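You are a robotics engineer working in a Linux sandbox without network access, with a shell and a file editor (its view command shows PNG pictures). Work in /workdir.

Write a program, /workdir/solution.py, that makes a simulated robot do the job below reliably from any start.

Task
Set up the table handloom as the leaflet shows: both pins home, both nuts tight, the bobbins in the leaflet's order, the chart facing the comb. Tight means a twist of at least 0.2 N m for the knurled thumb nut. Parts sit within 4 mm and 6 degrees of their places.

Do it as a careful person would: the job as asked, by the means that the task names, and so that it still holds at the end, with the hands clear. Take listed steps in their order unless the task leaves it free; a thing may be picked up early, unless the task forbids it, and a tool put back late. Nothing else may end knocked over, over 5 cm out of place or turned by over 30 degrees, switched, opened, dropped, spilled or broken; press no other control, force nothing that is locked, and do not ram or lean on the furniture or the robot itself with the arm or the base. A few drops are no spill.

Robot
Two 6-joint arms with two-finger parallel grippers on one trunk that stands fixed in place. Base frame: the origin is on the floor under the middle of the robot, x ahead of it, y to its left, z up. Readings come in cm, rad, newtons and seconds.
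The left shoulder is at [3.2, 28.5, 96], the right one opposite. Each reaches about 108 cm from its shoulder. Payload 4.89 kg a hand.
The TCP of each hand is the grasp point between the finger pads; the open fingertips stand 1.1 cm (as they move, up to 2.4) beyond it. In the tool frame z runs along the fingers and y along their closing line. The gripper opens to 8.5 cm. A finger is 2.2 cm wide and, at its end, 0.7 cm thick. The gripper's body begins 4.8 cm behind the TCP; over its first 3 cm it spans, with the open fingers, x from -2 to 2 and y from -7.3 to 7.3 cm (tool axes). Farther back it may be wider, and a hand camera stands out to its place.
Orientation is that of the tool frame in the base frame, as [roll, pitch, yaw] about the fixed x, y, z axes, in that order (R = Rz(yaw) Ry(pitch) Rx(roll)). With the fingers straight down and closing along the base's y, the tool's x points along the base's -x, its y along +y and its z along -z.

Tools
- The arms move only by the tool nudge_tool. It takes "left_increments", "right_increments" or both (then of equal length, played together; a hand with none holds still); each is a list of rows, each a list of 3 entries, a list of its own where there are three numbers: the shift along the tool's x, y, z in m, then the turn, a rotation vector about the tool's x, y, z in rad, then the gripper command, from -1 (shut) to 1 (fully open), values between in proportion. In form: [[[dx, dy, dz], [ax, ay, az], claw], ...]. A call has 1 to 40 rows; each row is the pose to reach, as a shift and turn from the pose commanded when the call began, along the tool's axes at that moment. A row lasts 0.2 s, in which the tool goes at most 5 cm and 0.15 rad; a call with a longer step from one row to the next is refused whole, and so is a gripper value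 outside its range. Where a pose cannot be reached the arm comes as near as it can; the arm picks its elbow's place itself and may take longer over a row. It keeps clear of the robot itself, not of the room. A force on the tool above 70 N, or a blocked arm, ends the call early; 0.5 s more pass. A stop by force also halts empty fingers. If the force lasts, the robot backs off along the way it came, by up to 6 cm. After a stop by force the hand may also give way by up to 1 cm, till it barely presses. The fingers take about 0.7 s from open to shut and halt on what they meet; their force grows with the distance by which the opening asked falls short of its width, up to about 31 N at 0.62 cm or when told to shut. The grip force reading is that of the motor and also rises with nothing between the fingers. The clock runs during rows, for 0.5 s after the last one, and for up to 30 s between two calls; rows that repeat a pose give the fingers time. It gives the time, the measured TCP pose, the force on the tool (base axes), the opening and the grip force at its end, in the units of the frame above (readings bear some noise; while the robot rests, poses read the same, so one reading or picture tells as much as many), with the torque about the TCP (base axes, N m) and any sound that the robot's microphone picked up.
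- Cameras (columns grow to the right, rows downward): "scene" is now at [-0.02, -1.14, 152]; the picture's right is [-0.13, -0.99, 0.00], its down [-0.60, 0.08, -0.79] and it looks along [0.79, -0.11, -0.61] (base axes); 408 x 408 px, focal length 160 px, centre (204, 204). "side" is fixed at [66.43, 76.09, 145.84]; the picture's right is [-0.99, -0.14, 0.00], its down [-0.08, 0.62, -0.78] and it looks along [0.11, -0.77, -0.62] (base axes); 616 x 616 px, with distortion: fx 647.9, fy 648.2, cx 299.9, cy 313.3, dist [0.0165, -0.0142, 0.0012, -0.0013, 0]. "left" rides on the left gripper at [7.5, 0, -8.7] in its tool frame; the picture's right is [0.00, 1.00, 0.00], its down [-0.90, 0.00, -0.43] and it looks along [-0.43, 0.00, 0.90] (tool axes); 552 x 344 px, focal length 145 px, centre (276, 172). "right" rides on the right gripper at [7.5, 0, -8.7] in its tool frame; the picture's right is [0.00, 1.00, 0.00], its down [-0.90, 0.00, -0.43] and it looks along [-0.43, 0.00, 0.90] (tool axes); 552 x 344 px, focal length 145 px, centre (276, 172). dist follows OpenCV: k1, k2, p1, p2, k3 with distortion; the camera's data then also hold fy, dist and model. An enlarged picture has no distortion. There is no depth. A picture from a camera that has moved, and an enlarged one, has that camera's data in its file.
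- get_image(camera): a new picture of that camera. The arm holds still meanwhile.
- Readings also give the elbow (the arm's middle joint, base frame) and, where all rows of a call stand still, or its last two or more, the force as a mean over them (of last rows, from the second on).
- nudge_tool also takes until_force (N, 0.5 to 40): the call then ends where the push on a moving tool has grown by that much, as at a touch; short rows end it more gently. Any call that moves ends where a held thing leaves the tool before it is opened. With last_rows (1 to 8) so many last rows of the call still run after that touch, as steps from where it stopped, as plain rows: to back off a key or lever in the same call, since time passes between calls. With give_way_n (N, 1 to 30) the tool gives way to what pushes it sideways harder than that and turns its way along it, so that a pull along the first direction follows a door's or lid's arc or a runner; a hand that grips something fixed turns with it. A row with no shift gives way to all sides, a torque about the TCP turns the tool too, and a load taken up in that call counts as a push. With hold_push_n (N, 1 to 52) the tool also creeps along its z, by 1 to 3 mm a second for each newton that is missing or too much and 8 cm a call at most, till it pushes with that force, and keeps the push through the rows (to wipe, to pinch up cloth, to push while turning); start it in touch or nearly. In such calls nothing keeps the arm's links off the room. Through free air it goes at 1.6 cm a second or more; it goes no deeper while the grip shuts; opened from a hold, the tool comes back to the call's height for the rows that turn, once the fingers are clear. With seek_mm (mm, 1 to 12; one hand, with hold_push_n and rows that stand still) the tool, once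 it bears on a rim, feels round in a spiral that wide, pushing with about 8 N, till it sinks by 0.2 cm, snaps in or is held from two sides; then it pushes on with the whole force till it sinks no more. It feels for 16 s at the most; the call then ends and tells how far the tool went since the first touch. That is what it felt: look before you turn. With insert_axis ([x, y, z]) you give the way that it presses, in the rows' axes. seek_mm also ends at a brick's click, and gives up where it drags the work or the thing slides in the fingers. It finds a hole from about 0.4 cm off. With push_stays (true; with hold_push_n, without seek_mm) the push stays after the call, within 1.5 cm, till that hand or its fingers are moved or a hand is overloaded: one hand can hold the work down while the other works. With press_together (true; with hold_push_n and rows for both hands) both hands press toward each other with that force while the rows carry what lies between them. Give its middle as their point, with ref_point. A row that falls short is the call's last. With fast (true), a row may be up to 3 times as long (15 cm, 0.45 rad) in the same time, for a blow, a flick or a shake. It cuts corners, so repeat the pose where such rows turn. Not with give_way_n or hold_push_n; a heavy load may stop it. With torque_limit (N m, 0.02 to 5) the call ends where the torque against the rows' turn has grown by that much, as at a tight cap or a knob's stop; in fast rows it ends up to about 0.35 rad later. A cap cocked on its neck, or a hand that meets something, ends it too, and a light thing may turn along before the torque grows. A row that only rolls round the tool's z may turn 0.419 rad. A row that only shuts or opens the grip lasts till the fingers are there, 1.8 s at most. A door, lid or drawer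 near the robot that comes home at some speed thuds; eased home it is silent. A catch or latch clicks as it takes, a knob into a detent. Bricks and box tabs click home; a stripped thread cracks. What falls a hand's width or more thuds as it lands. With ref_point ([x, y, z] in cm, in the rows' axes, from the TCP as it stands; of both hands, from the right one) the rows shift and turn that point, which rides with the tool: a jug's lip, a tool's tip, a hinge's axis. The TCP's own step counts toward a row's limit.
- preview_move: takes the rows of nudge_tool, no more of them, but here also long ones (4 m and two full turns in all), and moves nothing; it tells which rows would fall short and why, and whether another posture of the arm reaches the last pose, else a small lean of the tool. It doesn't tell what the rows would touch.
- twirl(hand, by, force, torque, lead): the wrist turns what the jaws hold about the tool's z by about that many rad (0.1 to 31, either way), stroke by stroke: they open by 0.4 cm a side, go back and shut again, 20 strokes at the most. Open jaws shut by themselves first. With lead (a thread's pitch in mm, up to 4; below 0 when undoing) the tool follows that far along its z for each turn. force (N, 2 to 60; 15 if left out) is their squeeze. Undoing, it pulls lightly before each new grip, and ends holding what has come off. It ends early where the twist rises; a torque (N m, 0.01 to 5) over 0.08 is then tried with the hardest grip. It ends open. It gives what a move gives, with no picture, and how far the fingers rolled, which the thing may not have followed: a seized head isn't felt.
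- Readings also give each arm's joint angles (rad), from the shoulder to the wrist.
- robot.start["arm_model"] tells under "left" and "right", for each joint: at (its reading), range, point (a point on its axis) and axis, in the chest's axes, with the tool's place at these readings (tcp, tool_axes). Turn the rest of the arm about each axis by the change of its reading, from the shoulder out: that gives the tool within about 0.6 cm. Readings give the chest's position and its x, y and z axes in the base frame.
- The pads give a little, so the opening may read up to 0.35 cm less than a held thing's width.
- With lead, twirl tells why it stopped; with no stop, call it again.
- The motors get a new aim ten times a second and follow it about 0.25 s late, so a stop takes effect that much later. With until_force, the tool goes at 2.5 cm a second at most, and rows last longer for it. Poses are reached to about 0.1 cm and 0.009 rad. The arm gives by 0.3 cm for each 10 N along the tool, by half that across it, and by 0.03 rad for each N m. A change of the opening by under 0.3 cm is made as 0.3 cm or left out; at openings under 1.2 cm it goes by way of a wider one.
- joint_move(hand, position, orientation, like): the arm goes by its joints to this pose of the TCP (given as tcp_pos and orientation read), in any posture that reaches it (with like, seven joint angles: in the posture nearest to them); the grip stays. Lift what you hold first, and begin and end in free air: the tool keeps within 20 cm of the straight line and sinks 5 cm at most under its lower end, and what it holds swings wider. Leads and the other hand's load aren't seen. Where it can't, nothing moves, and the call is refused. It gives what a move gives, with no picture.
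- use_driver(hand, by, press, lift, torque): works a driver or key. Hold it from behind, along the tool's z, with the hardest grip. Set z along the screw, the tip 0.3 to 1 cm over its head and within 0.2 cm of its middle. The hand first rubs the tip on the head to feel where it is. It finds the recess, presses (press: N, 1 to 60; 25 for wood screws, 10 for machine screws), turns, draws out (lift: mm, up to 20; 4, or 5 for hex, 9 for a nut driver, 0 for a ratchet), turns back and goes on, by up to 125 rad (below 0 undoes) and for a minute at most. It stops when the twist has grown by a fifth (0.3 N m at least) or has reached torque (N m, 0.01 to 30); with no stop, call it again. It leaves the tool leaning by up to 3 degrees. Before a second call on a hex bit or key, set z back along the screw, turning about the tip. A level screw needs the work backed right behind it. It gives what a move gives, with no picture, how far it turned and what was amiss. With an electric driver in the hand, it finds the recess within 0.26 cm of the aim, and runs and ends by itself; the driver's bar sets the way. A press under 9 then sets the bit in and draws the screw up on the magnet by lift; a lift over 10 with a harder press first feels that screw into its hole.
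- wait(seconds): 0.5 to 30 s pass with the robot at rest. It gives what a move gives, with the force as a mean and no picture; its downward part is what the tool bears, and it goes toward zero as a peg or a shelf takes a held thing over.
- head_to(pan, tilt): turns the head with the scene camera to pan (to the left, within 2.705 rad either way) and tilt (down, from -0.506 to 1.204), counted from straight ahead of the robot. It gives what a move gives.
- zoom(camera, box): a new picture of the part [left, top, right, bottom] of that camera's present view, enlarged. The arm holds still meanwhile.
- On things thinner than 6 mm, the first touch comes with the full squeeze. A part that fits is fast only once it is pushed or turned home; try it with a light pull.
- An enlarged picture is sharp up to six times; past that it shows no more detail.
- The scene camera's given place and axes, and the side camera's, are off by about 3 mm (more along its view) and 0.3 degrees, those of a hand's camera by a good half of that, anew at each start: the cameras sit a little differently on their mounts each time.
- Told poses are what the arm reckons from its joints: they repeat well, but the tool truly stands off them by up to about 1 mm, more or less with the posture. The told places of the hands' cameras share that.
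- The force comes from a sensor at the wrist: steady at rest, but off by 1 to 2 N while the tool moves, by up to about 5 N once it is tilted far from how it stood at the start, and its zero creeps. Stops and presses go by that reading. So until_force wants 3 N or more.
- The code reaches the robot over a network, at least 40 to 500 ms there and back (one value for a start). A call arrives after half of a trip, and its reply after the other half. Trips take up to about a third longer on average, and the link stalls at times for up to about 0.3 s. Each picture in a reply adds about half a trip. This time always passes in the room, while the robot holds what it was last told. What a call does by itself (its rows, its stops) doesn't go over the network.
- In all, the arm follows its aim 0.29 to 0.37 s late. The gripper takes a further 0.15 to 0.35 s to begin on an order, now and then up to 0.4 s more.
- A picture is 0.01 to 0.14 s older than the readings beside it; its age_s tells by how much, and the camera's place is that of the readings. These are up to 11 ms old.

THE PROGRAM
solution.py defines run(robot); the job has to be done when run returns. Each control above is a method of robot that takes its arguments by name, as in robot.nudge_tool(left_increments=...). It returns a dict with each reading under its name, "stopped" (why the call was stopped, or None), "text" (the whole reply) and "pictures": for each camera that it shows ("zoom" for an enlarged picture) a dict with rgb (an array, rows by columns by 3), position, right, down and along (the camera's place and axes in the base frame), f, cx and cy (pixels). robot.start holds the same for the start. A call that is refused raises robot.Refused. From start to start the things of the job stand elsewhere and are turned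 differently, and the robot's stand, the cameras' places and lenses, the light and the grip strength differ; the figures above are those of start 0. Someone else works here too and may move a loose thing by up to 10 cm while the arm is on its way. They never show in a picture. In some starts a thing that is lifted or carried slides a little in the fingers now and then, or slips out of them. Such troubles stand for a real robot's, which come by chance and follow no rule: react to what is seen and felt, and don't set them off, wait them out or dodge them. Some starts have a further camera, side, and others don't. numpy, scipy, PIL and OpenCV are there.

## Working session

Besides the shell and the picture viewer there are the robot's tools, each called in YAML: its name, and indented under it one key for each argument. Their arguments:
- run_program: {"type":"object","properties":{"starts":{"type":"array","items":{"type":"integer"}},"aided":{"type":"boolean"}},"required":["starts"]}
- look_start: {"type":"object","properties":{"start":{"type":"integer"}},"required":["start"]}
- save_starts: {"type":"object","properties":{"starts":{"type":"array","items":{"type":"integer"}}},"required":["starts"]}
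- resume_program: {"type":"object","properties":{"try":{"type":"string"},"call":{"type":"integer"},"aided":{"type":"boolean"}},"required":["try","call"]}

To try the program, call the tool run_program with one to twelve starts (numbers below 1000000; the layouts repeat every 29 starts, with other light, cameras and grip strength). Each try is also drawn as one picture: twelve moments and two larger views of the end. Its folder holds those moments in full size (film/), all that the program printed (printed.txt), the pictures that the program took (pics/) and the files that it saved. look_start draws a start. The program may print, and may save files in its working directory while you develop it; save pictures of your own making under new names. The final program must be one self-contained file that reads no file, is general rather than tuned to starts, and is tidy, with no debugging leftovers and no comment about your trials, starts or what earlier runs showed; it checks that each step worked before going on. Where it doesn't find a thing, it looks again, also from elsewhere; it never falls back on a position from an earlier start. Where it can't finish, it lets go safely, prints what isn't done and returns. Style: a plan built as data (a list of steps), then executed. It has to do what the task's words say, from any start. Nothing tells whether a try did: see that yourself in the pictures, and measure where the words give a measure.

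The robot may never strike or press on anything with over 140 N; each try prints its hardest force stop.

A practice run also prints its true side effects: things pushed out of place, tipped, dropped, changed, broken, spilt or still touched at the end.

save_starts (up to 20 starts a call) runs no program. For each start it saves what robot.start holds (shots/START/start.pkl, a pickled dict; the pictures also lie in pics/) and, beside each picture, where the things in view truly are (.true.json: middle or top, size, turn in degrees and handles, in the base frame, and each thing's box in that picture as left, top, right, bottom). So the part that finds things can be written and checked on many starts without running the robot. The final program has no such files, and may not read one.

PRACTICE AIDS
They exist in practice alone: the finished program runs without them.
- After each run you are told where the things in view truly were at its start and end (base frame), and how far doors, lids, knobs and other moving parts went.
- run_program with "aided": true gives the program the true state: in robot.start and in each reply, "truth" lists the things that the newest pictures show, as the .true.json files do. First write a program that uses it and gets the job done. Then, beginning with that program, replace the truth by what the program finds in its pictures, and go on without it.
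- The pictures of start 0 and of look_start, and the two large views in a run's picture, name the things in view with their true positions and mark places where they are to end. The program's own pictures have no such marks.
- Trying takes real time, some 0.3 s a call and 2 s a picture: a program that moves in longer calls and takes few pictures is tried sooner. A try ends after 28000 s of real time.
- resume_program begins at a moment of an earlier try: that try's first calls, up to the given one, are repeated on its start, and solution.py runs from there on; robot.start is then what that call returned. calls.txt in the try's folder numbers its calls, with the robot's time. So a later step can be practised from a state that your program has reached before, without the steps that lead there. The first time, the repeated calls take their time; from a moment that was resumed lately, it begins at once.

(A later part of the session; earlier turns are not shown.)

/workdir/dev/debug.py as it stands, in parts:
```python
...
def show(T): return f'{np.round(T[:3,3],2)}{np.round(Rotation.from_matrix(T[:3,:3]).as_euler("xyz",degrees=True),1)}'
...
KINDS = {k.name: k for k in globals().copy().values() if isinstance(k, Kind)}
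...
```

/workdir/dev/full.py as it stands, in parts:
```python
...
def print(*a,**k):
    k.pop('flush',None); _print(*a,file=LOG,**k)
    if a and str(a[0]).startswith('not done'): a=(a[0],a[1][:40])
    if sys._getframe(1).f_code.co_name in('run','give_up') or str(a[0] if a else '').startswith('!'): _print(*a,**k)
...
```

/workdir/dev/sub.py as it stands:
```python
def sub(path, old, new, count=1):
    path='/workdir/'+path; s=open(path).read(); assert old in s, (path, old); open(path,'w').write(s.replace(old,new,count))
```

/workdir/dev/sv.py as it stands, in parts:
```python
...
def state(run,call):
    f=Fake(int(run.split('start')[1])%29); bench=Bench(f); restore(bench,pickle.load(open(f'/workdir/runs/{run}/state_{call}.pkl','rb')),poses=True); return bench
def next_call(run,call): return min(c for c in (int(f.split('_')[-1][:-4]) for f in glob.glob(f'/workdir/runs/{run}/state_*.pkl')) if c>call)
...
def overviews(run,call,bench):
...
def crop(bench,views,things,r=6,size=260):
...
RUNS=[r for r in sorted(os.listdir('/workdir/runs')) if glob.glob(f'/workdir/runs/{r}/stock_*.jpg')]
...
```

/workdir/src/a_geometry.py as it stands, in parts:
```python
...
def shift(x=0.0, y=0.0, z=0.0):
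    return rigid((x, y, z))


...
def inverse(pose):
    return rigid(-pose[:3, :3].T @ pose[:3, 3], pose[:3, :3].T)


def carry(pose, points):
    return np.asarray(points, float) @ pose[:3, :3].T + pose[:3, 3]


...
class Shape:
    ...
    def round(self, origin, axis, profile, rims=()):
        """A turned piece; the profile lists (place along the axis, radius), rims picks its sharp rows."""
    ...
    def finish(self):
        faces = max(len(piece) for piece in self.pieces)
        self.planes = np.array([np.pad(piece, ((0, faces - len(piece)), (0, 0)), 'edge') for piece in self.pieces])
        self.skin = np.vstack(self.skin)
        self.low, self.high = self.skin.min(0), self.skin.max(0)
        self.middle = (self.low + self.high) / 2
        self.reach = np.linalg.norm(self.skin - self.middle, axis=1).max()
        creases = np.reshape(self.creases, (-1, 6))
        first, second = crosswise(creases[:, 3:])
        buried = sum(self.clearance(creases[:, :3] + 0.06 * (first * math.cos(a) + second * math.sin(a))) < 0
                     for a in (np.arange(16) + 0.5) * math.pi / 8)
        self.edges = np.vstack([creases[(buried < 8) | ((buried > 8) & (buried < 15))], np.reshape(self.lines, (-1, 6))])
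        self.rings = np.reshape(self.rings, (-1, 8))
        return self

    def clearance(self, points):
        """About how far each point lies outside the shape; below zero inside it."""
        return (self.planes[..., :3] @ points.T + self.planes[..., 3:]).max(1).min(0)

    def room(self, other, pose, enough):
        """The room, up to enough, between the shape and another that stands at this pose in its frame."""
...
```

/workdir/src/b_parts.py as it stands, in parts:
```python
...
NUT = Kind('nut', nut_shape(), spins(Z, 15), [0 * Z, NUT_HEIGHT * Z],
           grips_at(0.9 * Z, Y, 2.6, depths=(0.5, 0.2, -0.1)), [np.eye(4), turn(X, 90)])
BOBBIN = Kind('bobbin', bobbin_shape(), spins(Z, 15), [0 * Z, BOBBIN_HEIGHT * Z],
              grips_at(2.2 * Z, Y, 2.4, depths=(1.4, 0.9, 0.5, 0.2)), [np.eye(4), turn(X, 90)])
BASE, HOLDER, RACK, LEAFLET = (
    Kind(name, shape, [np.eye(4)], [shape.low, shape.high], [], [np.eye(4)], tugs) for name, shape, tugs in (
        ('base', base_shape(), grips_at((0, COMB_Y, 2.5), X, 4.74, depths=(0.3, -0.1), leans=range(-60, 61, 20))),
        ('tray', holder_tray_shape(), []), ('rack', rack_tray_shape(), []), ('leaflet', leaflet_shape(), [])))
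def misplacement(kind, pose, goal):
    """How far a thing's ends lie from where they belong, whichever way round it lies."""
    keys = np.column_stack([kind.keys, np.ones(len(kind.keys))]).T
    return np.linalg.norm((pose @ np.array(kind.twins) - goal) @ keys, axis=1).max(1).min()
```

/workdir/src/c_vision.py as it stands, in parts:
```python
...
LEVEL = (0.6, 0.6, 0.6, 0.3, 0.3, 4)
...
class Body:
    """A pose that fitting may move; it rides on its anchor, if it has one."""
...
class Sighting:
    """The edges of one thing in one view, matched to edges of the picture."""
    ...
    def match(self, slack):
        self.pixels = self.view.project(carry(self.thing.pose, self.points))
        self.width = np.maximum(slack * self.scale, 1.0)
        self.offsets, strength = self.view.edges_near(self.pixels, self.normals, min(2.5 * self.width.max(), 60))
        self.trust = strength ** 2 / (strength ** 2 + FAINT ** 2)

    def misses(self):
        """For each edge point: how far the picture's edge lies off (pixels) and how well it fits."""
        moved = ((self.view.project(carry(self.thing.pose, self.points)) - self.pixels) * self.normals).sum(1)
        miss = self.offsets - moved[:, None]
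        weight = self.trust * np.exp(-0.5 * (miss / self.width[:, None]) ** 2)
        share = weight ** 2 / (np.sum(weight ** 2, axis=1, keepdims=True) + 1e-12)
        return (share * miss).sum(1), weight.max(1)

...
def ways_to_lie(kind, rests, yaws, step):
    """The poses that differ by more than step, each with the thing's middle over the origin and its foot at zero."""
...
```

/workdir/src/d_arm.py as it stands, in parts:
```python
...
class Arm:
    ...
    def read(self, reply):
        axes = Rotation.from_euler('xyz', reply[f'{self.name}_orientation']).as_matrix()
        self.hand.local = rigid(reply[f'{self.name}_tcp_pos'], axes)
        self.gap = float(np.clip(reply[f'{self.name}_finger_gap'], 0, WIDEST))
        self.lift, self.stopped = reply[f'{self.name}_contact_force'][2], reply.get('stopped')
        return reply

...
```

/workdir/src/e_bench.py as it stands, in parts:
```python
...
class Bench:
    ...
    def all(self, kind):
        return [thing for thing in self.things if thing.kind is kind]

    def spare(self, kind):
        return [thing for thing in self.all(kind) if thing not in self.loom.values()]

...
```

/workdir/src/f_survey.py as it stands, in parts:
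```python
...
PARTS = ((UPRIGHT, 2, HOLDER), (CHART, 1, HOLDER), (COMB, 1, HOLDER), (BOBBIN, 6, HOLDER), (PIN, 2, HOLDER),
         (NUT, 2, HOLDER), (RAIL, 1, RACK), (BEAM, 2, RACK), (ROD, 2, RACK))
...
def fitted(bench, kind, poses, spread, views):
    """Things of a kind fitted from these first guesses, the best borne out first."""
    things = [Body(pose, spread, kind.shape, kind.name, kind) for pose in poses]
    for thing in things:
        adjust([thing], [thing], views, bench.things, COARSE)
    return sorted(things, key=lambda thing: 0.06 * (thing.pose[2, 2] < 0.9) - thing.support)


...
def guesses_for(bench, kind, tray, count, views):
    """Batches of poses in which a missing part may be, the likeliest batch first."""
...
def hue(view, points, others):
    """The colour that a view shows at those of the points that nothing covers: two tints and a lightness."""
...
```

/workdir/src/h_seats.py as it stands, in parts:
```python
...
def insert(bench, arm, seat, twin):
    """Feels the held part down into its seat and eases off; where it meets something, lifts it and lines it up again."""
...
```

```bash
cd /workdir && python3 - <<'EOF'
import sys; sys.path.insert(0,'dev')
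from sub import sub
sub('src/a_geometry.py',"""        creases = np.reshape(self.creases, (-1, 6))
""","""        steps = [np.arange(-count, count + 1) * self.spacing for count in (self.high - self.middle) // self.spacing]
        grid = self.middle + np.stack(np.meshgrid(*steps), -1).reshape(-1, 3)
        self.core = grid[self.clearance(grid) < -0.15]
        creases = np.reshape(self.creases, (-1, 6))
""")
EOF
cat > /tmp/t2.py <<'EOF'
t0=__import__('time').process_time()
exec(open('/workdir/dev/sv.py').read())
print(time.process_time()-t0,{k:(len(v.shape.core),len(v.shape.skin)) for k,v in KINDS.items()})
import collections
D=collections.defaultdict(list)
for r in [r for r in RUNS if r[:3] in('021','022','028')]:
    b=state(r,next_call(r,6)); views=overviews(r,6,b)[0]
    for t in b.things:
        if t.kind in(HOLDER,RACK,LEAFLET,BOBBIN): continue
        core=t.shape.core[np.random.default_rng(0).permutation(len(t.shape.core))[:150]]
        D[t.name].append([hue(v,carry(t.pose,core),[o for o in b.things if o is not t]) for v in views])
    tr=b.all(HOLDER)[0]; D['tray'].append([hue(v,carry(tr.pose,[(x,y,.7) for x in range(-11,12,2) for y in(-8.5,-3.5,3.5)]),[o for o in b.things if o is not tr]) for v in views])
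    D['table'].append([hue(v,np.array([(x,y,74) for x in (57,59,61) for y in range(-40,40,4)],float),b.things) for v in views])
for k,v in D.items():
    v=np.array(v); print(k.ljust(10),*[f'|{np.nanpercentile(v[:,c],3,axis=0)}{np.nanmedian(v[:,c],axis=0)}{np.nanpercentile(v[:,c],97,axis=0)}' for c in range(3)])
EOF
python3 /tmp/t2.py
```

```text
1.209566572 {'upright': (1088, 414), 'pin': (782, 154), 'comb': (932, 310), 'chart': (825, 125), 'beam': (1907, 986), 'rod': (427, 639), 'head rail': (1749, 757), 'nut': (1947, 145), 'bobbin': (1377, 157), 'base': (10072, 929), 'tray': (188, 1101), 'rack': (454, 949), 'leaflet': (357925, 137)}
base       |[0.13 0.08 0.86][0.17 0.14 0.9 ][0.21 0.19 0.94] |[0.12 0.07 0.84][0.17 0.13 0.91][0.22 0.18 0.98] |[0.17 0.14 0.81][0.2  0.17 0.85][0.23 0.21 0.92]
upright    |[0.04 0.08 0.85][0.11 0.16 0.95][0.16 0.2  1.07] |[0.08 0.13 0.88][0.13 0.18 0.95][0.17 0.23 1.02] |[0.08 0.12 0.83][0.12 0.16 0.92][0.15 0.2  0.99]
chart      |[ 0.04 -0.    0.91][0.1  0.03 0.96][0.15 0.08 1.  ] |[0.03 0.02 0.93][0.08 0.07 1.  ][0.12 0.11 1.03] |[ 0.09 -0.02  0.83][0.16 0.04 0.89][0.28 0.09 0.95]
comb       |[0.16 0.11 0.74][0.2  0.17 0.83][0.23 0.21 0.94] |[0.2  0.15 0.67][0.23 0.22 0.75][0.28 0.3  0.84] |[0.18 0.11 0.68][0.21 0.19 0.75][0.25 0.23 0.82]
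pin        |[0.02 0.05 1.01][0.05 0.09 1.06][0.08 0.12 1.09] |[0.   0.02 0.82][0.04 0.06 1.08][0.1  0.17 1.12] |[0.02 0.06 0.95][0.06 0.1  1.  ][0.08 0.14 1.04]
nut        |[0.14 0.34 0.74][0.17 0.37 0.84][0.22 0.43 0.9 ] |[0.13 0.36 0.73][0.16 0.42 0.81][0.21 0.53 0.87] |[0.12 0.34 0.74][0.16 0.39 0.81][0.2  0.45 0.88]
head rail  |[0.12 0.1  0.86][0.17 0.14 0.93][0.2  0.18 0.97] |[0.15 0.12 0.84][0.19 0.16 0.92][0.22 0.19 0.96] |[0.15 0.13 0.86][0.18 0.16 0.9 ][0.21 0.2  0.96]
beam       |[0.   0.04 0.96][0.05 0.08 1.07][0.09 0.12 1.1 ] |[0.02 0.05 1.01][0.05 0.09 1.06][0.09 0.12 1.09] |[0.01 0.04 0.99][0.05 0.08 1.06][0.08 0.13 1.1 ]
rod        |[0.13 0.09 0.75][0.17 0.14 0.9 ][0.21 0.19 1.02] |[0.12 0.1  0.83][0.17 0.14 0.92][0.21 0.17 1.  ] |[0.12 0.08 0.8 ][0.17 0.14 0.91][0.2  0.18 0.98]
tray       |[-0.06 -0.03  0.98][-0.03  0.    1.04][-0.    0.03  1.07] |[-0.04 -0.02  1.  ][-0.01  0.    1.08][0.01 0.02 1.11] |[-0.06 -0.03  0.97][-0.03  0.    1.02][0.   0.04 1.08]
table      |[0.01 0.02 0.94][0.03 0.06 1.03][0.06 0.09 1.08] |[0.   0.01 0.93][0.03 0.06 1.04][0.06 0.08 1.1 ] |[0.01 0.04 0.76][0.05 0.09 0.98][0.1  0.14 1.08]
```

```bash
cd /workdir && python3 - <<'EOF'
import sys; sys.path.insert(0,'dev')
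from sub import sub
sub('src/a_geometry.py',"""        steps = [np.arange(-count, count + 1) * self.spacing for count in (self.high - self.middle) // self.spacing]
        grid = self.middle + np.stack(np.meshgrid(*steps), -1).reshape(-1, 3)
        self.core = grid[self.clearance(grid) < -0.15]
""","""        scatter = np.random.default_rng(0).uniform(self.low, self.high, (2000, 3))
        self.core = scatter[self.clearance(scatter) < -0.12][:150]
""")
EOF
cat > dev/s6.py <<'EOF'
# candidates of every kind on stored surveys, with the part of that kind taken off the list -> /tmp/c/*.pkl
exec(open('/workdir/dev/sv.py').read())
from multiprocessing import Pool
def features(b,t,views):
    others=[o for o in b.things if o is not t]
    S=[s for v in views for s in [Sighting(v,t,others)] if len(s.points) and not s.match(0.08)]
    w=np.concatenate([s.misses()[1] for s in S]) if S else np.zeros(1)
    core=carry(t.pose,t.shape.core); tint=np.array([hue(v,core,others) for v in views])
    depth={}
    for o in [b.surroundings]+others:
        if np.linalg.norm(o.middle-t.middle)<o.shape.reach+t.shape.reach:
            depth[o.name]=min(depth.get(o.name,9),t.shape.room(o.shape,inverse(t.pose)@o.pose,1),o.shape.clearance(carry(inverse(o.pose),core)).min()-.12)
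    return dict(kind=t.name,pose=t.pose,support=t.support,shown=t.shown,plain=w.mean(),n=len(w),tint=tint,depth=depth)
def job(a):
    r,c=a; f=f'/tmp/c/{r}_{c}.pkl'
    if os.path.exists(f): return
    b=state(r,next_call(r,c)); ov=overviews(r,c,b)
    if not ov: return
    views=ov[-1]; out=[]; full=list(b.things)
    for kind,count,tray in PARTS:
        b.things=full; spare=b.spare(kind); b.things=[t for t in full if t not in spare]
        true=[t.pose for t in spare]
        for i,batch in enumerate(guesses_for(b,kind,tray,count,views)):
            for t in fitted(b,kind,*batch,views):
                d=features(b,t,views); d['batch']=i; d['off']=min([misplacement(kind,t.pose,p) for p in true],default=99); d['mid']=min([np.linalg.norm(t.middle-s.middle) for s in spare],default=99); out.append(d)
    pickle.dump(out,open(f,'wb')); print(r,c,len(out),flush=True)
os.makedirs('/tmp/c',exist_ok=True)
J=[('028_start340',6),('028_start325',6),('028_start326',6),('028_start323',380),('028_start324',311),('028_start342',171),('028_start340',464),('022_start313',238),('022_start305',227),('021_start209',392),('021_start208',218),('022_start307',456),('022_start316',385),('028_start326',503),('021_start213',6),('021_start211',122),('021_start205',69),('022_start306',6),('022_start304',358),('021_start214',331)]
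with Pool(2) as p: list(p.imap_unordered(job,J))
EOF
(OMP_NUM_THREADS=1 OPENBLAS_NUM_THREADS=1 python3 dev/s6.py > /tmp/s6.log 2>&1 &) ; sleep 560; cat /tmp/s6.log
```

```text
028_start340 6 150
028_start325 6 150
028_start323 380 150
028_start326 6 150
```

```bash
cd /workdir && cat > dev/s7.py <<'EOF'
import pickle,glob,sys,numpy as np,warnings; warnings.simplefilter('ignore')
np.set_printoptions(precision=2,suppress=True,linewidth=200)
for f in sorted(glob.glob('/tmp/c/*.pkl')):
    if len(sys.argv)>1 and not any(a in f for a in sys.argv[1:]): continue
    C=pickle.load(open(f,'rb')); print('==',f)
    for k in dict.fromkeys(c['kind'] for c in C):
        seen=[]
        for c in sorted((c for c in C if c['kind']==k),key=lambda c:-c['support']):
            if c['support']<.45 or any(np.abs(c['pose'][:3,3]-p[:3,3]).max()<.5 for p in seen): continue
            seen.append(c['pose'])
            if c['off']<.6 and k in('bobbin','upright','chart'): continue
            d=min(c['depth'].items(),key=lambda x:x[1])
            print(' ',k[:5].ljust(5),'T' if c['off']<.6 else 't' if c['mid']<1.5 else '-',f"b{c['batch']} s{c['support']:.2f}/{c['shown']:.1f} p{c['plain']:.2f}",np.nanmedian(c['tint'],0),f'{d[0][:5]}{d[1]:.2f}',c['pose'][:3,3].round(0))
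EOF
python3 dev/s7.py 340_6 325_6 323_380
```

```text
== /tmp/c/028_start323_380.pkl
  comb  - b3 s0.51/7.0 p0.53 [0.11 0.13 0.87] table-0.61 [117. -59.  74.]
  comb  - b3 s0.46/7.2 p0.50 [0.12 0.12 0.87] table-0.75 [114. -59.  74.]
  comb  - b3 s0.46/7.0 p0.51 [0.1  0.13 0.85] table-0.85 [105. -59.  74.]
  bobbi - b3 s0.45/4.0 p0.39 [0.11 0.14 0.74] tray-0.89 [80. 24. 75.]
  bobbi - b3 s0.45/4.0 p0.39 [0.1  0.14 0.75] tray-0.89 [81. 27. 75.]
  pin   - b2 s0.60/6.0 p0.69 [0.12 0.11 0.82] tray-0.55 [81. 37. 75.]
  pin   - b2 s0.57/6.0 p0.62 [0.11 0.11 0.79] tray-0.52 [82. 40. 75.]
  pin   - b3 s0.55/5.3 p0.61 [0.01 0.04 0.86] rack-0.59 [ 72. -28.  76.]
  pin   - b3 s0.52/6.0 p0.55 [0.05 0.11 0.89] rack-0.61 [ 83. -33.  76.]
  pin   - b3 s0.52/5.7 p0.52 [-0.    0.05  0.88] rack-0.52 [ 72. -26.  76.]
  pin   - b3 s0.51/5.9 p0.52 [0.01 0.05 0.95] rack-0.58 [ 84. -26.  76.]
  pin   - b3 s0.51/5.5 p0.47 [0.07 0.12 0.91] rack-0.62 [ 83. -28.  76.]
  pin   - b3 s0.49/5.3 p0.49 [0.05 0.09 0.93] rack-0.52 [ 72. -31.  76.]
  nut   T b2 s0.62/3.7 p0.67 [0.13 0.14 0.57] tray-0.22 [90. 28. 76.]
  nut   - b2 s0.59/7.1 p0.62 [nan nan nan] bobbi-1.25 [73. 27. 75.]
  nut   - b3 s0.55/6.0 p0.60 [0.19 0.22 0.67] tray-0.60 [80. 26. 75.]
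  nut   - b2 s0.54/7.1 p0.47 [-0.09  0.08  0.88] bobbi-1.17 [73. 22. 75.]
  nut   - b2 s0.52/6.8 p0.52 [nan nan nan] bobbi-1.09 [74. 31. 75.]
  nut   - b2 s0.48/5.0 p0.50 [0.1  0.12 0.9 ] tray-0.73 [88. 28. 76.]
  nut   - b3 s0.48/5.8 p0.51 [0.06 0.06 0.9 ] rack-0.56 [ 71. -25.  76.]
  nut   - b3 s0.45/8.2 p0.45 [0.16 0.35 0.9 ] base-0.19 [75. -4. 74.]
  head  - b2 s0.46/7.5 p0.55 [0.13 0.11 0.84] table-0.87 [121. -57.  75.]
  head  - b2 s0.45/7.6 p0.53 [0.12 0.11 0.82] table-0.84 [120. -57.  75.]
  beam  - b2 s0.53/6.3 p0.63 [0.12 0.13 0.84] table-0.45 [117. -58.  75.]
  beam  - b1 s0.53/6.1 p0.62 [0.12 0.13 0.91] table-0.58 [ 92. -58.  75.]
  beam  - b2 s0.52/6.3 p0.62 [0.11 0.14 0.84] table-0.47 [115. -58.  75.]
  beam  - b2 s0.52/6.2 p0.64 [0.12 0.14 0.84] table-0.46 [121. -58.  75.]
  beam  - b2 s0.52/6.0 p0.65 [0.12 0.14 0.85] table-0.32 [126. -58.  75.]
  beam  - b2 s0.52/6.3 p0.62 [0.13 0.14 0.84] table-0.40 [119. -58.  75.]
  beam  - b1 s0.52/6.1 p0.63 [0.12 0.13 0.91] table-0.53 [ 94. -58.  75.]
  beam  - b2 s0.48/6.4 p0.60 [0.12 0.12 0.91] table-0.53 [ 97. -58.  75.]
  beam  - b2 s0.47/6.5 p0.61 [0.12 0.14 0.85] table-0.47 [111. -58.  75.]
  beam  - b2 s0.46/6.5 p0.60 [0.12 0.12 0.87] table-0.50 [104. -58.  75.]
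  rod   - b2 s0.48/6.8 p0.57 [0.12 0.14 0.85] table-1.04 [126. -58.  74.]
  rod   - b2 s0.47/7.2 p0.52 [0.11 0.13 0.86] table-1.00 [115. -58.  74.]
  rod   - b2 s0.46/7.1 p0.54 [0.12 0.15 0.85] table-0.95 [124. -58.  74.]
  rod   - b1 s0.45/4.8 p0.45 [-0.03  0.05  0.92] rack-0.50 [ 84. -24.  75.]
  rod   - b1 s0.45/4.0 p0.48 [nan nan nan] rack-0.53 [ 84. -26.  75.]
== /tmp/c/028_start325_6.pkl
  chart - b3 s0.73/4.4 p0.88 [nan nan nan] base-0.96 [ 68. -16.  75.]
  chart - b3 s0.61/1.7 p0.62 [nan nan nan] base-0.85 [ 78. -17.  75.]
  chart - b3 s0.55/4.6 p0.56 [0.07 0.12 0.87] base-0.97 [80.  6. 75.]
  chart - b3 s0.55/4.6 p0.56 [0.08 0.12 0.88] base-0.97 [70.  6. 75.]
  chart - b2 s0.46/4.8 p0.43 [-0.    0.    0.98] bobbi-0.32 [73. 26. 75.]
  comb  T b3 s0.75/6.7 p0.77 [0.22 0.19 0.75] tray-0.04 [77. 16. 75.]
  pin   T b3 s0.78/6.1 p0.82 [0.05 0.1  1.05] tray-0.04 [63. 28. 75.]
  pin   T b2 s0.73/6.3 p0.76 [0.06 0.11 1.04] tray0.01 [63. 15. 75.]
  pin   - b3 s0.51/5.7 p0.52 [0.09 0.11 0.91] beam-1.10 [ 70. -33.  76.]
  pin   - b3 s0.49/6.0 p0.49 [0.1  0.11 0.93] beam-1.13 [ 82. -33.  76.]
  pin   - b3 s0.48/4.8 p0.61 [nan nan nan] table-0.57 [ 70. -31.  74.]
  pin   - b3 s0.47/6.5 p0.44 [0.02 0.04 1.02] tray-0.01 [63. 26. 75.]
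  nut   T b3 s0.82/8.0 p0.84 [0.17 0.37 0.83] tray0.03 [83. 26. 75.]
  nut   T b3 s0.80/8.3 p0.84 [0.17 0.36 0.86] tray-0.02 [83. 13. 75.]
  nut   - b2 s0.57/7.2 p0.46 [nan nan nan] bobbi-1.27 [69. 17. 75.]
  nut   - b2 s0.56/6.1 p0.54 [0.09 0.19 0.86] bobbi-1.22 [69. 30. 74.]
  nut   - b2 s0.54/7.3 p0.40 [nan nan nan] bobbi-1.22 [69. 12. 75.]
  nut   - b2 s0.54/6.9 p0.55 [nan nan nan] bobbi-1.22 [69. 21. 75.]
  nut   - b3 s0.54/5.4 p0.54 [nan nan nan] bobbi-0.65 [69. 17. 73.]
  nut   - b3 s0.53/5.7 p0.53 [nan nan nan] bobbi-1.13 [69. 26. 74.]
  nut   t b3 s0.51/7.5 p0.50 [0.18 0.36 0.86] tray-0.39 [82. 12. 75.]
  head  T b1 s0.83/6.6 p0.79 [0.18 0.14 0.88] table-0.83 [ 76. -26.  77.]
  head  - b2 s0.76/8.3 p0.77 [0.19 0.14 0.88] rack-0.04 [ 76. -26.  76.]
  head  - b1 s0.61/6.1 p0.75 [-0.04 -0.01  1.01] table-1.36 [ 89. -35.  75.]
  head  - b1 s0.50/8.3 p0.57 [0.18 0.15 0.89] rack-0.05 [ 79. -27.  76.]
  beam  T b1 s0.79/5.9 p0.86 [0.07 0.12 1.01] rack-0.64 [ 76. -37.  77.]
  beam  T b1 s0.71/5.3 p0.64 [0.08 0.12 1.01] table-0.12 [ 73. -53.  75.]
  beam  - b2 s0.59/3.8 p0.70 [nan nan nan] base-0.96 [ 78. -11.  75.]
  rod   T b1 s0.78/6.8 p0.81 [0.18 0.15 0.83] rack-0.30 [ 76. -42.  76.]
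  rod   T b2 s0.78/6.8 p0.84 [0.17 0.14 0.86] rack-0.34 [ 76. -46.  76.]
  rod   - b1 s0.46/6.5 p0.50 [0.09 0.12 0.9 ] beam-0.67 [ 70. -40.  76.]
== /tmp/c/028_start340_6.pkl
  comb  T b3 s0.66/6.9 p0.70 [0.18 0.14 0.72] tray-0.17 [82. 11. 75.]
  comb  - b3 s0.60/4.7 p0.58 [0.19 0.17 0.95] base-0.84 [96. -1. 76.]
  comb  - b3 s0.55/5.6 p0.54 [0.17 0.12 0.94] base-0.85 [ 93. -26.  76.]
  comb  - b3 s0.52/6.2 p0.47 [0.25 0.17 0.75] base-0.56 [ 94. -17.  77.]
  comb  - b3 s0.46/5.3 p0.53 [-0.02 -0.01  1.11] tray-0.55 [93.  5. 75.]
  bobbi - b3 s0.57/3.7 p0.59 [0.23 0.15 0.72] base-0.96 [ 83. -14.  76.]
  bobbi - b3 s0.57/3.7 p0.59 [0.19 0.14 0.78] base-0.96 [ 83. -10.  76.]
  bobbi - b3 s0.54/2.4 p0.66 [nan nan nan] base-0.97 [ 95. -12.  76.]
  bobbi - b3 s0.54/2.4 p0.66 [nan nan nan] base-0.97 [95. -8. 76.]
  bobbi t b2 s0.46/7.4 p0.49 [ 0.45 -0.03  0.97] tray0.01 [77. 17. 76.]
  bobbi t b2 s0.45/7.5 p0.46 [-0.19 -0.29  1.  ] tray0.05 [77. 12. 76.]
  pin   - b3 s0.67/1.8 p0.95 [nan nan nan] base-0.93 [96. -8. 75.]
  pin   T b3 s0.64/6.4 p0.65 [0.01 0.05 1.11] tray0.03 [69. 24. 75.]
  pin   T b3 s0.58/6.1 p0.62 [0.03 0.06 1.11] tray-0.00 [68. 10. 75.]
  pin   - b3 s0.51/6.5 p0.58 [0.36 0.19 0.63] base-0.44 [ 94. -11.  77.]
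  pin   - b2 s0.48/6.6 p0.52 [-0.04 -0.01  0.99] tray-0.37 [82.  8. 75.]
  nut   T b3 s0.78/7.2 p0.79 [0.14 0.36 0.85] tray0.09 [89. 20. 75.]
  nut   T b2 s0.74/8.3 p0.77 [0.14 0.38 0.81] tray0.07 [88.  8. 75.]
  nut   - b3 s0.67/3.8 p0.71 [nan nan nan] base-0.80 [ 90. -23.  77.]
  nut   - b3 s0.59/1.7 p0.51 [nan nan nan] base-0.61 [91. -2. 77.]
  nut   t b2 s0.58/7.7 p0.61 [0.14 0.39 0.81] tray-0.20 [89.  8. 76.]
  nut   - b3 s0.54/3.7 p0.46 [0.21 0.18 0.83] base-0.96 [ 94. -10.  76.]
  nut   t b2 s0.52/6.8 p0.56 [0.15 0.36 0.86] tray-0.08 [88. 21. 76.]
  nut   t b3 s0.51/6.8 p0.52 [0.13 0.35 0.82] tray0.02 [89. 20. 76.]
  nut   - b2 s0.49/6.9 p0.48 [0.04 0.08 0.93] tray-0.79 [82. 11. 75.]
  head  T b2 s0.64/8.4 p0.70 [0.17 0.14 0.94] rack0.09 [ 81. -33.  76.]
  head  - b2 s0.51/5.7 p0.50 [0.17 0.14 0.94] table-1.03 [ 93. -14.  76.]
  head  - b1 s0.46/6.9 p0.49 [0.16 0.14 0.95] table-0.39 [ 80. -33.  77.]
  beam  - b1 s0.70/6.5 p0.77 [0.03 0.06 1.07] rack-0.49 [ 80. -44.  77.]
  beam  T b1 s0.69/6.4 p0.77 [0.03 0.05 1.06] rack-0.39 [ 81. -39.  77.]
  beam  T b1 s0.60/6.5 p0.40 [0.11 0.12 0.91] table-0.60 [ 79. -62.  75.]
  beam  - b1 s0.48/6.1 p0.52 [0.11 0.11 0.95] table1.00 [ 77. -61.  77.]
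  beam  - b1 s0.46/5.8 p0.38 [0.07 0.11 0.95] rack-0.99 [ 79. -59.  75.]
  beam  - b2 s0.46/6.4 p0.45 [0.11 0.12 0.81] table-0.11 [76. 49. 75.]
  rod   T b1 s0.70/7.4 p0.69 [0.12 0.1  0.97] rack-0.04 [ 79. -55.  76.]
```

```bash
cd /workdir && cat > /tmp/t2.py <<'EOF'
exec(open('/workdir/dev/sv.py').read())
r,c='028_start323',380
b=state(r,next_call(r,c)); views=overviews(r,c,b)[0]; b.things=[t for t in b.things if t not in b.spare(NUT)]
C=[x for x in pickle.load(open(f'/tmp/c/{r}_{c}.pkl','rb')) if x['kind']=='nut' and abs(x['pose'][1,3]+4)<4]
T=[]
for x in C:
    t=Body(x['pose'],LEVEL,NUT.shape,'nut',NUT); t.support=x['support']; print(show(t.pose),t.middle,x['support']); T.append(t)
m=T[0].middle
F=fitted(b,NUT,[shift(m[0],m[1],74)@p for p in ways_to_lie(NUT,NUT.rests,range(360),.45)],LEVEL,views)
for t in F[:4]: print(show(t.pose),t.middle,t.support)
cv2.imwrite('/tmp/o.png',np.vstack(crop(b,views,[T[0],F[0]],3,380))[...,::-1])
EOF
python3 /tmp/t2.py; cat /tmp/s6.log
```

```text
[75.16 -3.92 74.33][-0.  -0.  -4.8] [75.16 -3.92 75.23] 0.45026719400236065
[76.02 -3.99 75.21][ 89.8  -0.  -89.5] [75.12 -4.   75.22] 0.6135820105320801
[74.23 -4.03 75.19][90.2  0.  92. ] [75.13 -4.   75.19] 0.6103738849559457
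[76.09 -3.87 75.13][ 90.   -0.  -82.8] [75.19 -3.98 75.13] 0.59914922153517
[74.3  -4.1  75.13][90.   0.  97.6] [75.19 -3.98 75.13] 0.5907281043187762
028_start340 6 150
028_start325 6 150
028_start323 380 150
028_start326 6 150
028_start324 311 150
028_start342 171 150
```

View /tmp/o.png

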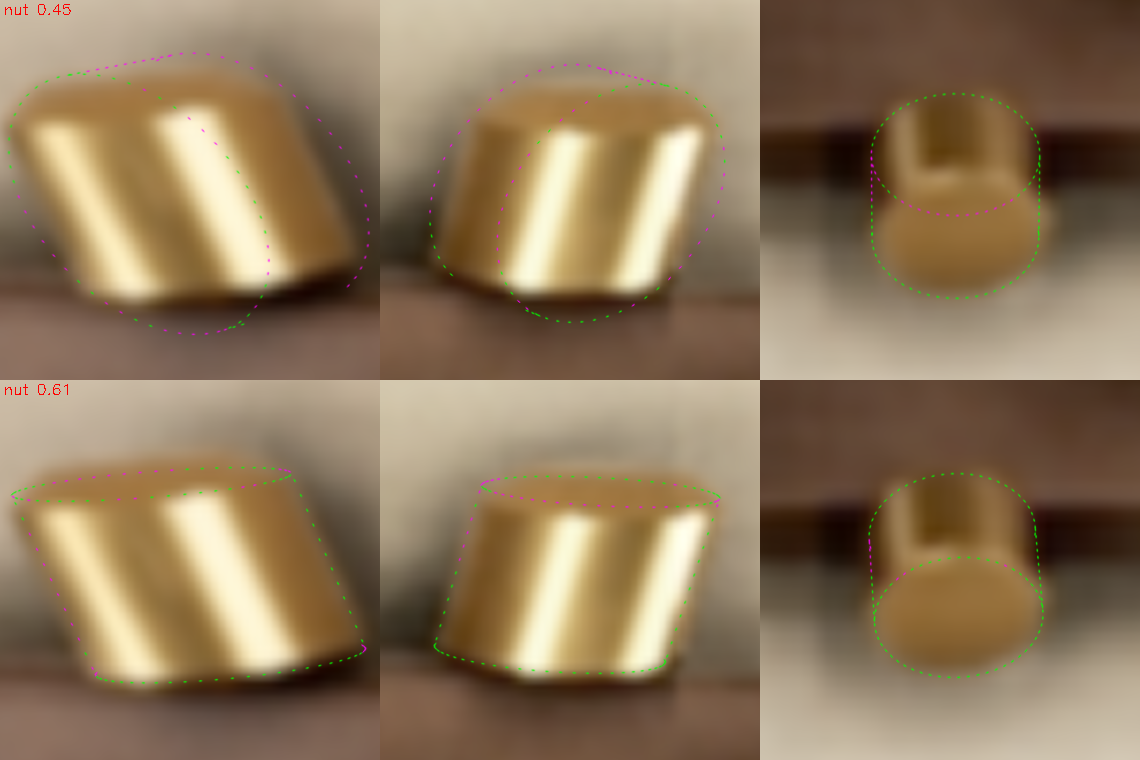

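```bash
cd /workdir && dev/L 028_start324 "call 440" 45 170; ls runs/028_start324/*.jpg | wc -l
```

```text
== find the parts and read the leaflet call 440 t966.3 cpu114
! lost nut 0.04/7.4 at [72.62 20.42 74.65]
== put the right nut in place call 459 t982.3 cpu117
 > close_in t997.6 left
  fit62 nut 0.61/2.6 d[ 0.05 -0.05 -0.07][-0.  -0.   0.5]
  t1006.5 left -> [83.35 12.13 77.68][-180.    -0.1 -155.8] err[ 0.03 -0.04 -0.  ] F[-0.5, -0.2, 0.5] gap3.88 
  weight nut 1.1
 > lay_down t1010.7 left
 > hand_over t1010.7 left
 > close_in t1019.6 right
  fit63 nut 0.70/2.6 d[-0.    0.05  0.07][0.1 0.  0. ]
  t1029.8 right -> [ 65.33  -2.33 101.03][ 150.2   -0.1 -150.2] err[-0.03 -0.01 -0.  ] F[1.1, 0.5, -0.9] gap3.99 
 > line_up t1039.8 right right nut
  fit64 base 0.57/6.4 d[-0.    0.17 -0.07][ 0.1 -0.1  0.1]; nut 0.68/7.3 d[-0.02  0.11 -0.06][ 0.3 -0.   0. ]; upright 0.72/6.4 d[ 0.01  0.17 -0.08][ 0.1 -0.2  0.1]
 > find_in_hand t1043.8 right
  find_in_hand nut None support 0.68 moved [ 0.  0. -0.] 0.0deg [0.68 0.7  0.63]
  t1047.4 right -> [ 79.53 -18.92 100.02][179.8  -0.2 -93.2] err[ 0.02 -0.02  1.31] F[0.5, 0.8, 0.1] gap2.62 stopped in row 8 (right hand): the force on the tool changed 
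 > line_up t1048.8 right right nut
  fit65 base 0.58/6.4 d[ 0.   -0.   -0.02][-0. -0.  0.]; nut 0.68/7.3 d[ 0.03  0.02 -0.03][ 0.3 -0.1 -0. ]; upright 0.70/6.4 d[ 0.01 -0.   -0.03][-0.  0.  0.]
 > find_in_hand t1048.8 right
  find_in_hand nut None support 0.67 moved [ 0. -0.  0.] 0.0deg [0.67 0.47 0.7  0.52]
  t1052.5 right -> [ 79.52 -18.92 100.02][179.7  -0.5 -93.1] err[0.05 0.02 1.32] F[0.0, 0.9, -0.3] gap2.62 stopped in row 8 (right hand): the force on the tool changed by
 > line_up t1053.9 right right nut
  fit66 base 0.58/6.4 d[-0.01 -0.03 -0.02][-0. -0. -0.]; nut 0.70/7.3 d[-0.02 -0.05 -0.03][ 0.3 -0.1  0. ]; upright 0.71/6.3 d[-0.02 -0.03 -0.02][-0.   0.  -0.1]
 > find_in_hand t1053.9 right
  find_in_hand nut None support 0.70 moved [-0.  0.  0.] 0.0deg [0.7  0.49 0.72 0.45]
  t1057.6 right -> [ 79.54 -18.88 100.03][179.7  -0.8 -93.2] err[0.04 0.02 1.32] F[0.0, 0.8, 0.7] gap2.62 stopped in row 8 (right hand): the force on the tool changed by 
put the right nut in place: the right nut does not go in
== find the parts and read the leaflet call 493 t1059.0 cpu130
== put the right nut in place call 511 t1065.8 cpu132
 > line_up t1073.6 right right nut
  fit67 base 0.58/6.5 d[-0.03  0.13 -0.07][ 0.1 -0.   0.1]; nut 0.69/7.3 d[ 0.01 -0.01  0.07][ 0.3 -0.1 -0. ]; upright 0.72/6.3 d[-0.01  0.14 -0.09][ 0.1 -0.   0.1]
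 > find_in_hand t1078.2 right
  find_in_hand nut None support 0.70 moved [ 0.  0. -0.] 0.1deg [0.7  0.71 0.65]
  t1082.0 right -> [ 79.54 -18.85  99.99][179.6  -1.1 -93.2] err[ 0.04 -0.01  1.36] F[0.9, 0.4, -0.2] gap2.62 stopped in row 8 (right hand): the force on the tool changed
 > line_up t1083.4 right right nut
  fit68 base 0.59/6.4 d[-0.02 -0.02  0.02][-0. -0. -0.]; nut 0.69/7.3 d[-0.03 -0.01  0.  ][ 0.2 -0.1  0. ]; upright 0.70/6.3 d[-0.02 -0.02  0.02][-0.1  0.  -0.1]
 > find_in_hand t1083.4 right
  find_in_hand nut None support 0.69 moved [-0.  0.  0.] 0.0deg [0.69 0.48 0.69 0.58]
  t1087.1 right -> [ 79.56 -18.82 100.01][179.6  -1.4 -93.2] err[ 0.01 -0.04  1.32] F[0.1, 0.2, 0.1] gap2.62 stopped in row 7 (right hand): the force on the tool changed 
 > line_up t1088.4 right right nut
  fit69 base 0.58/6.5 d[ 0.02  0.01 -0.01][-0. -0.  0.]; nut 0.71/7.3 d[ 0.01  0.01 -0.04][ 0.1 -0.1 -0. ]; upright 0.70/6.3 d[ 0.03  0.01 -0.01][-0.1  0.   0.1]
 > find_in_hand t1088.4 right
  find_in_hand nut None support 0.72 moved [ 0. -0.  0.] 0.0deg [0.72 0.45 0.72 0.58]
  t1092.2 right -> [ 79.59 -18.8  100.04][179.5  -1.5 -93.2] err[ 0.03 -0.03  1.3 ] F[0.4, 1.0, -0.1] gap2.62 stopped in row 8 (right hand): the force on the tool changed
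87
```

```bash
cd /workdir && cat > /tmp/t2.py <<'EOF'
import cv2,numpy as np
ims=[cv2.imread(f'/workdir/runs/028_start324/fit{k:03d}.jpg') for k in (62,63,64)]+[cv2.imread('/workdir/runs/028_start323/fit%03d.jpg'%k) for k in ()]
a=np.hstack(ims[:2]); w=max(a.shape[1],ims[2].shape[1])
cv2.imwrite('/tmp/o.png',np.vstack([np.pad(i,((0,0),(0,w-i.shape[1]),(0,0))) for i in (a,ims[2])]))
EOF
python3 /tmp/t2.py
```

```text
(no output)
```

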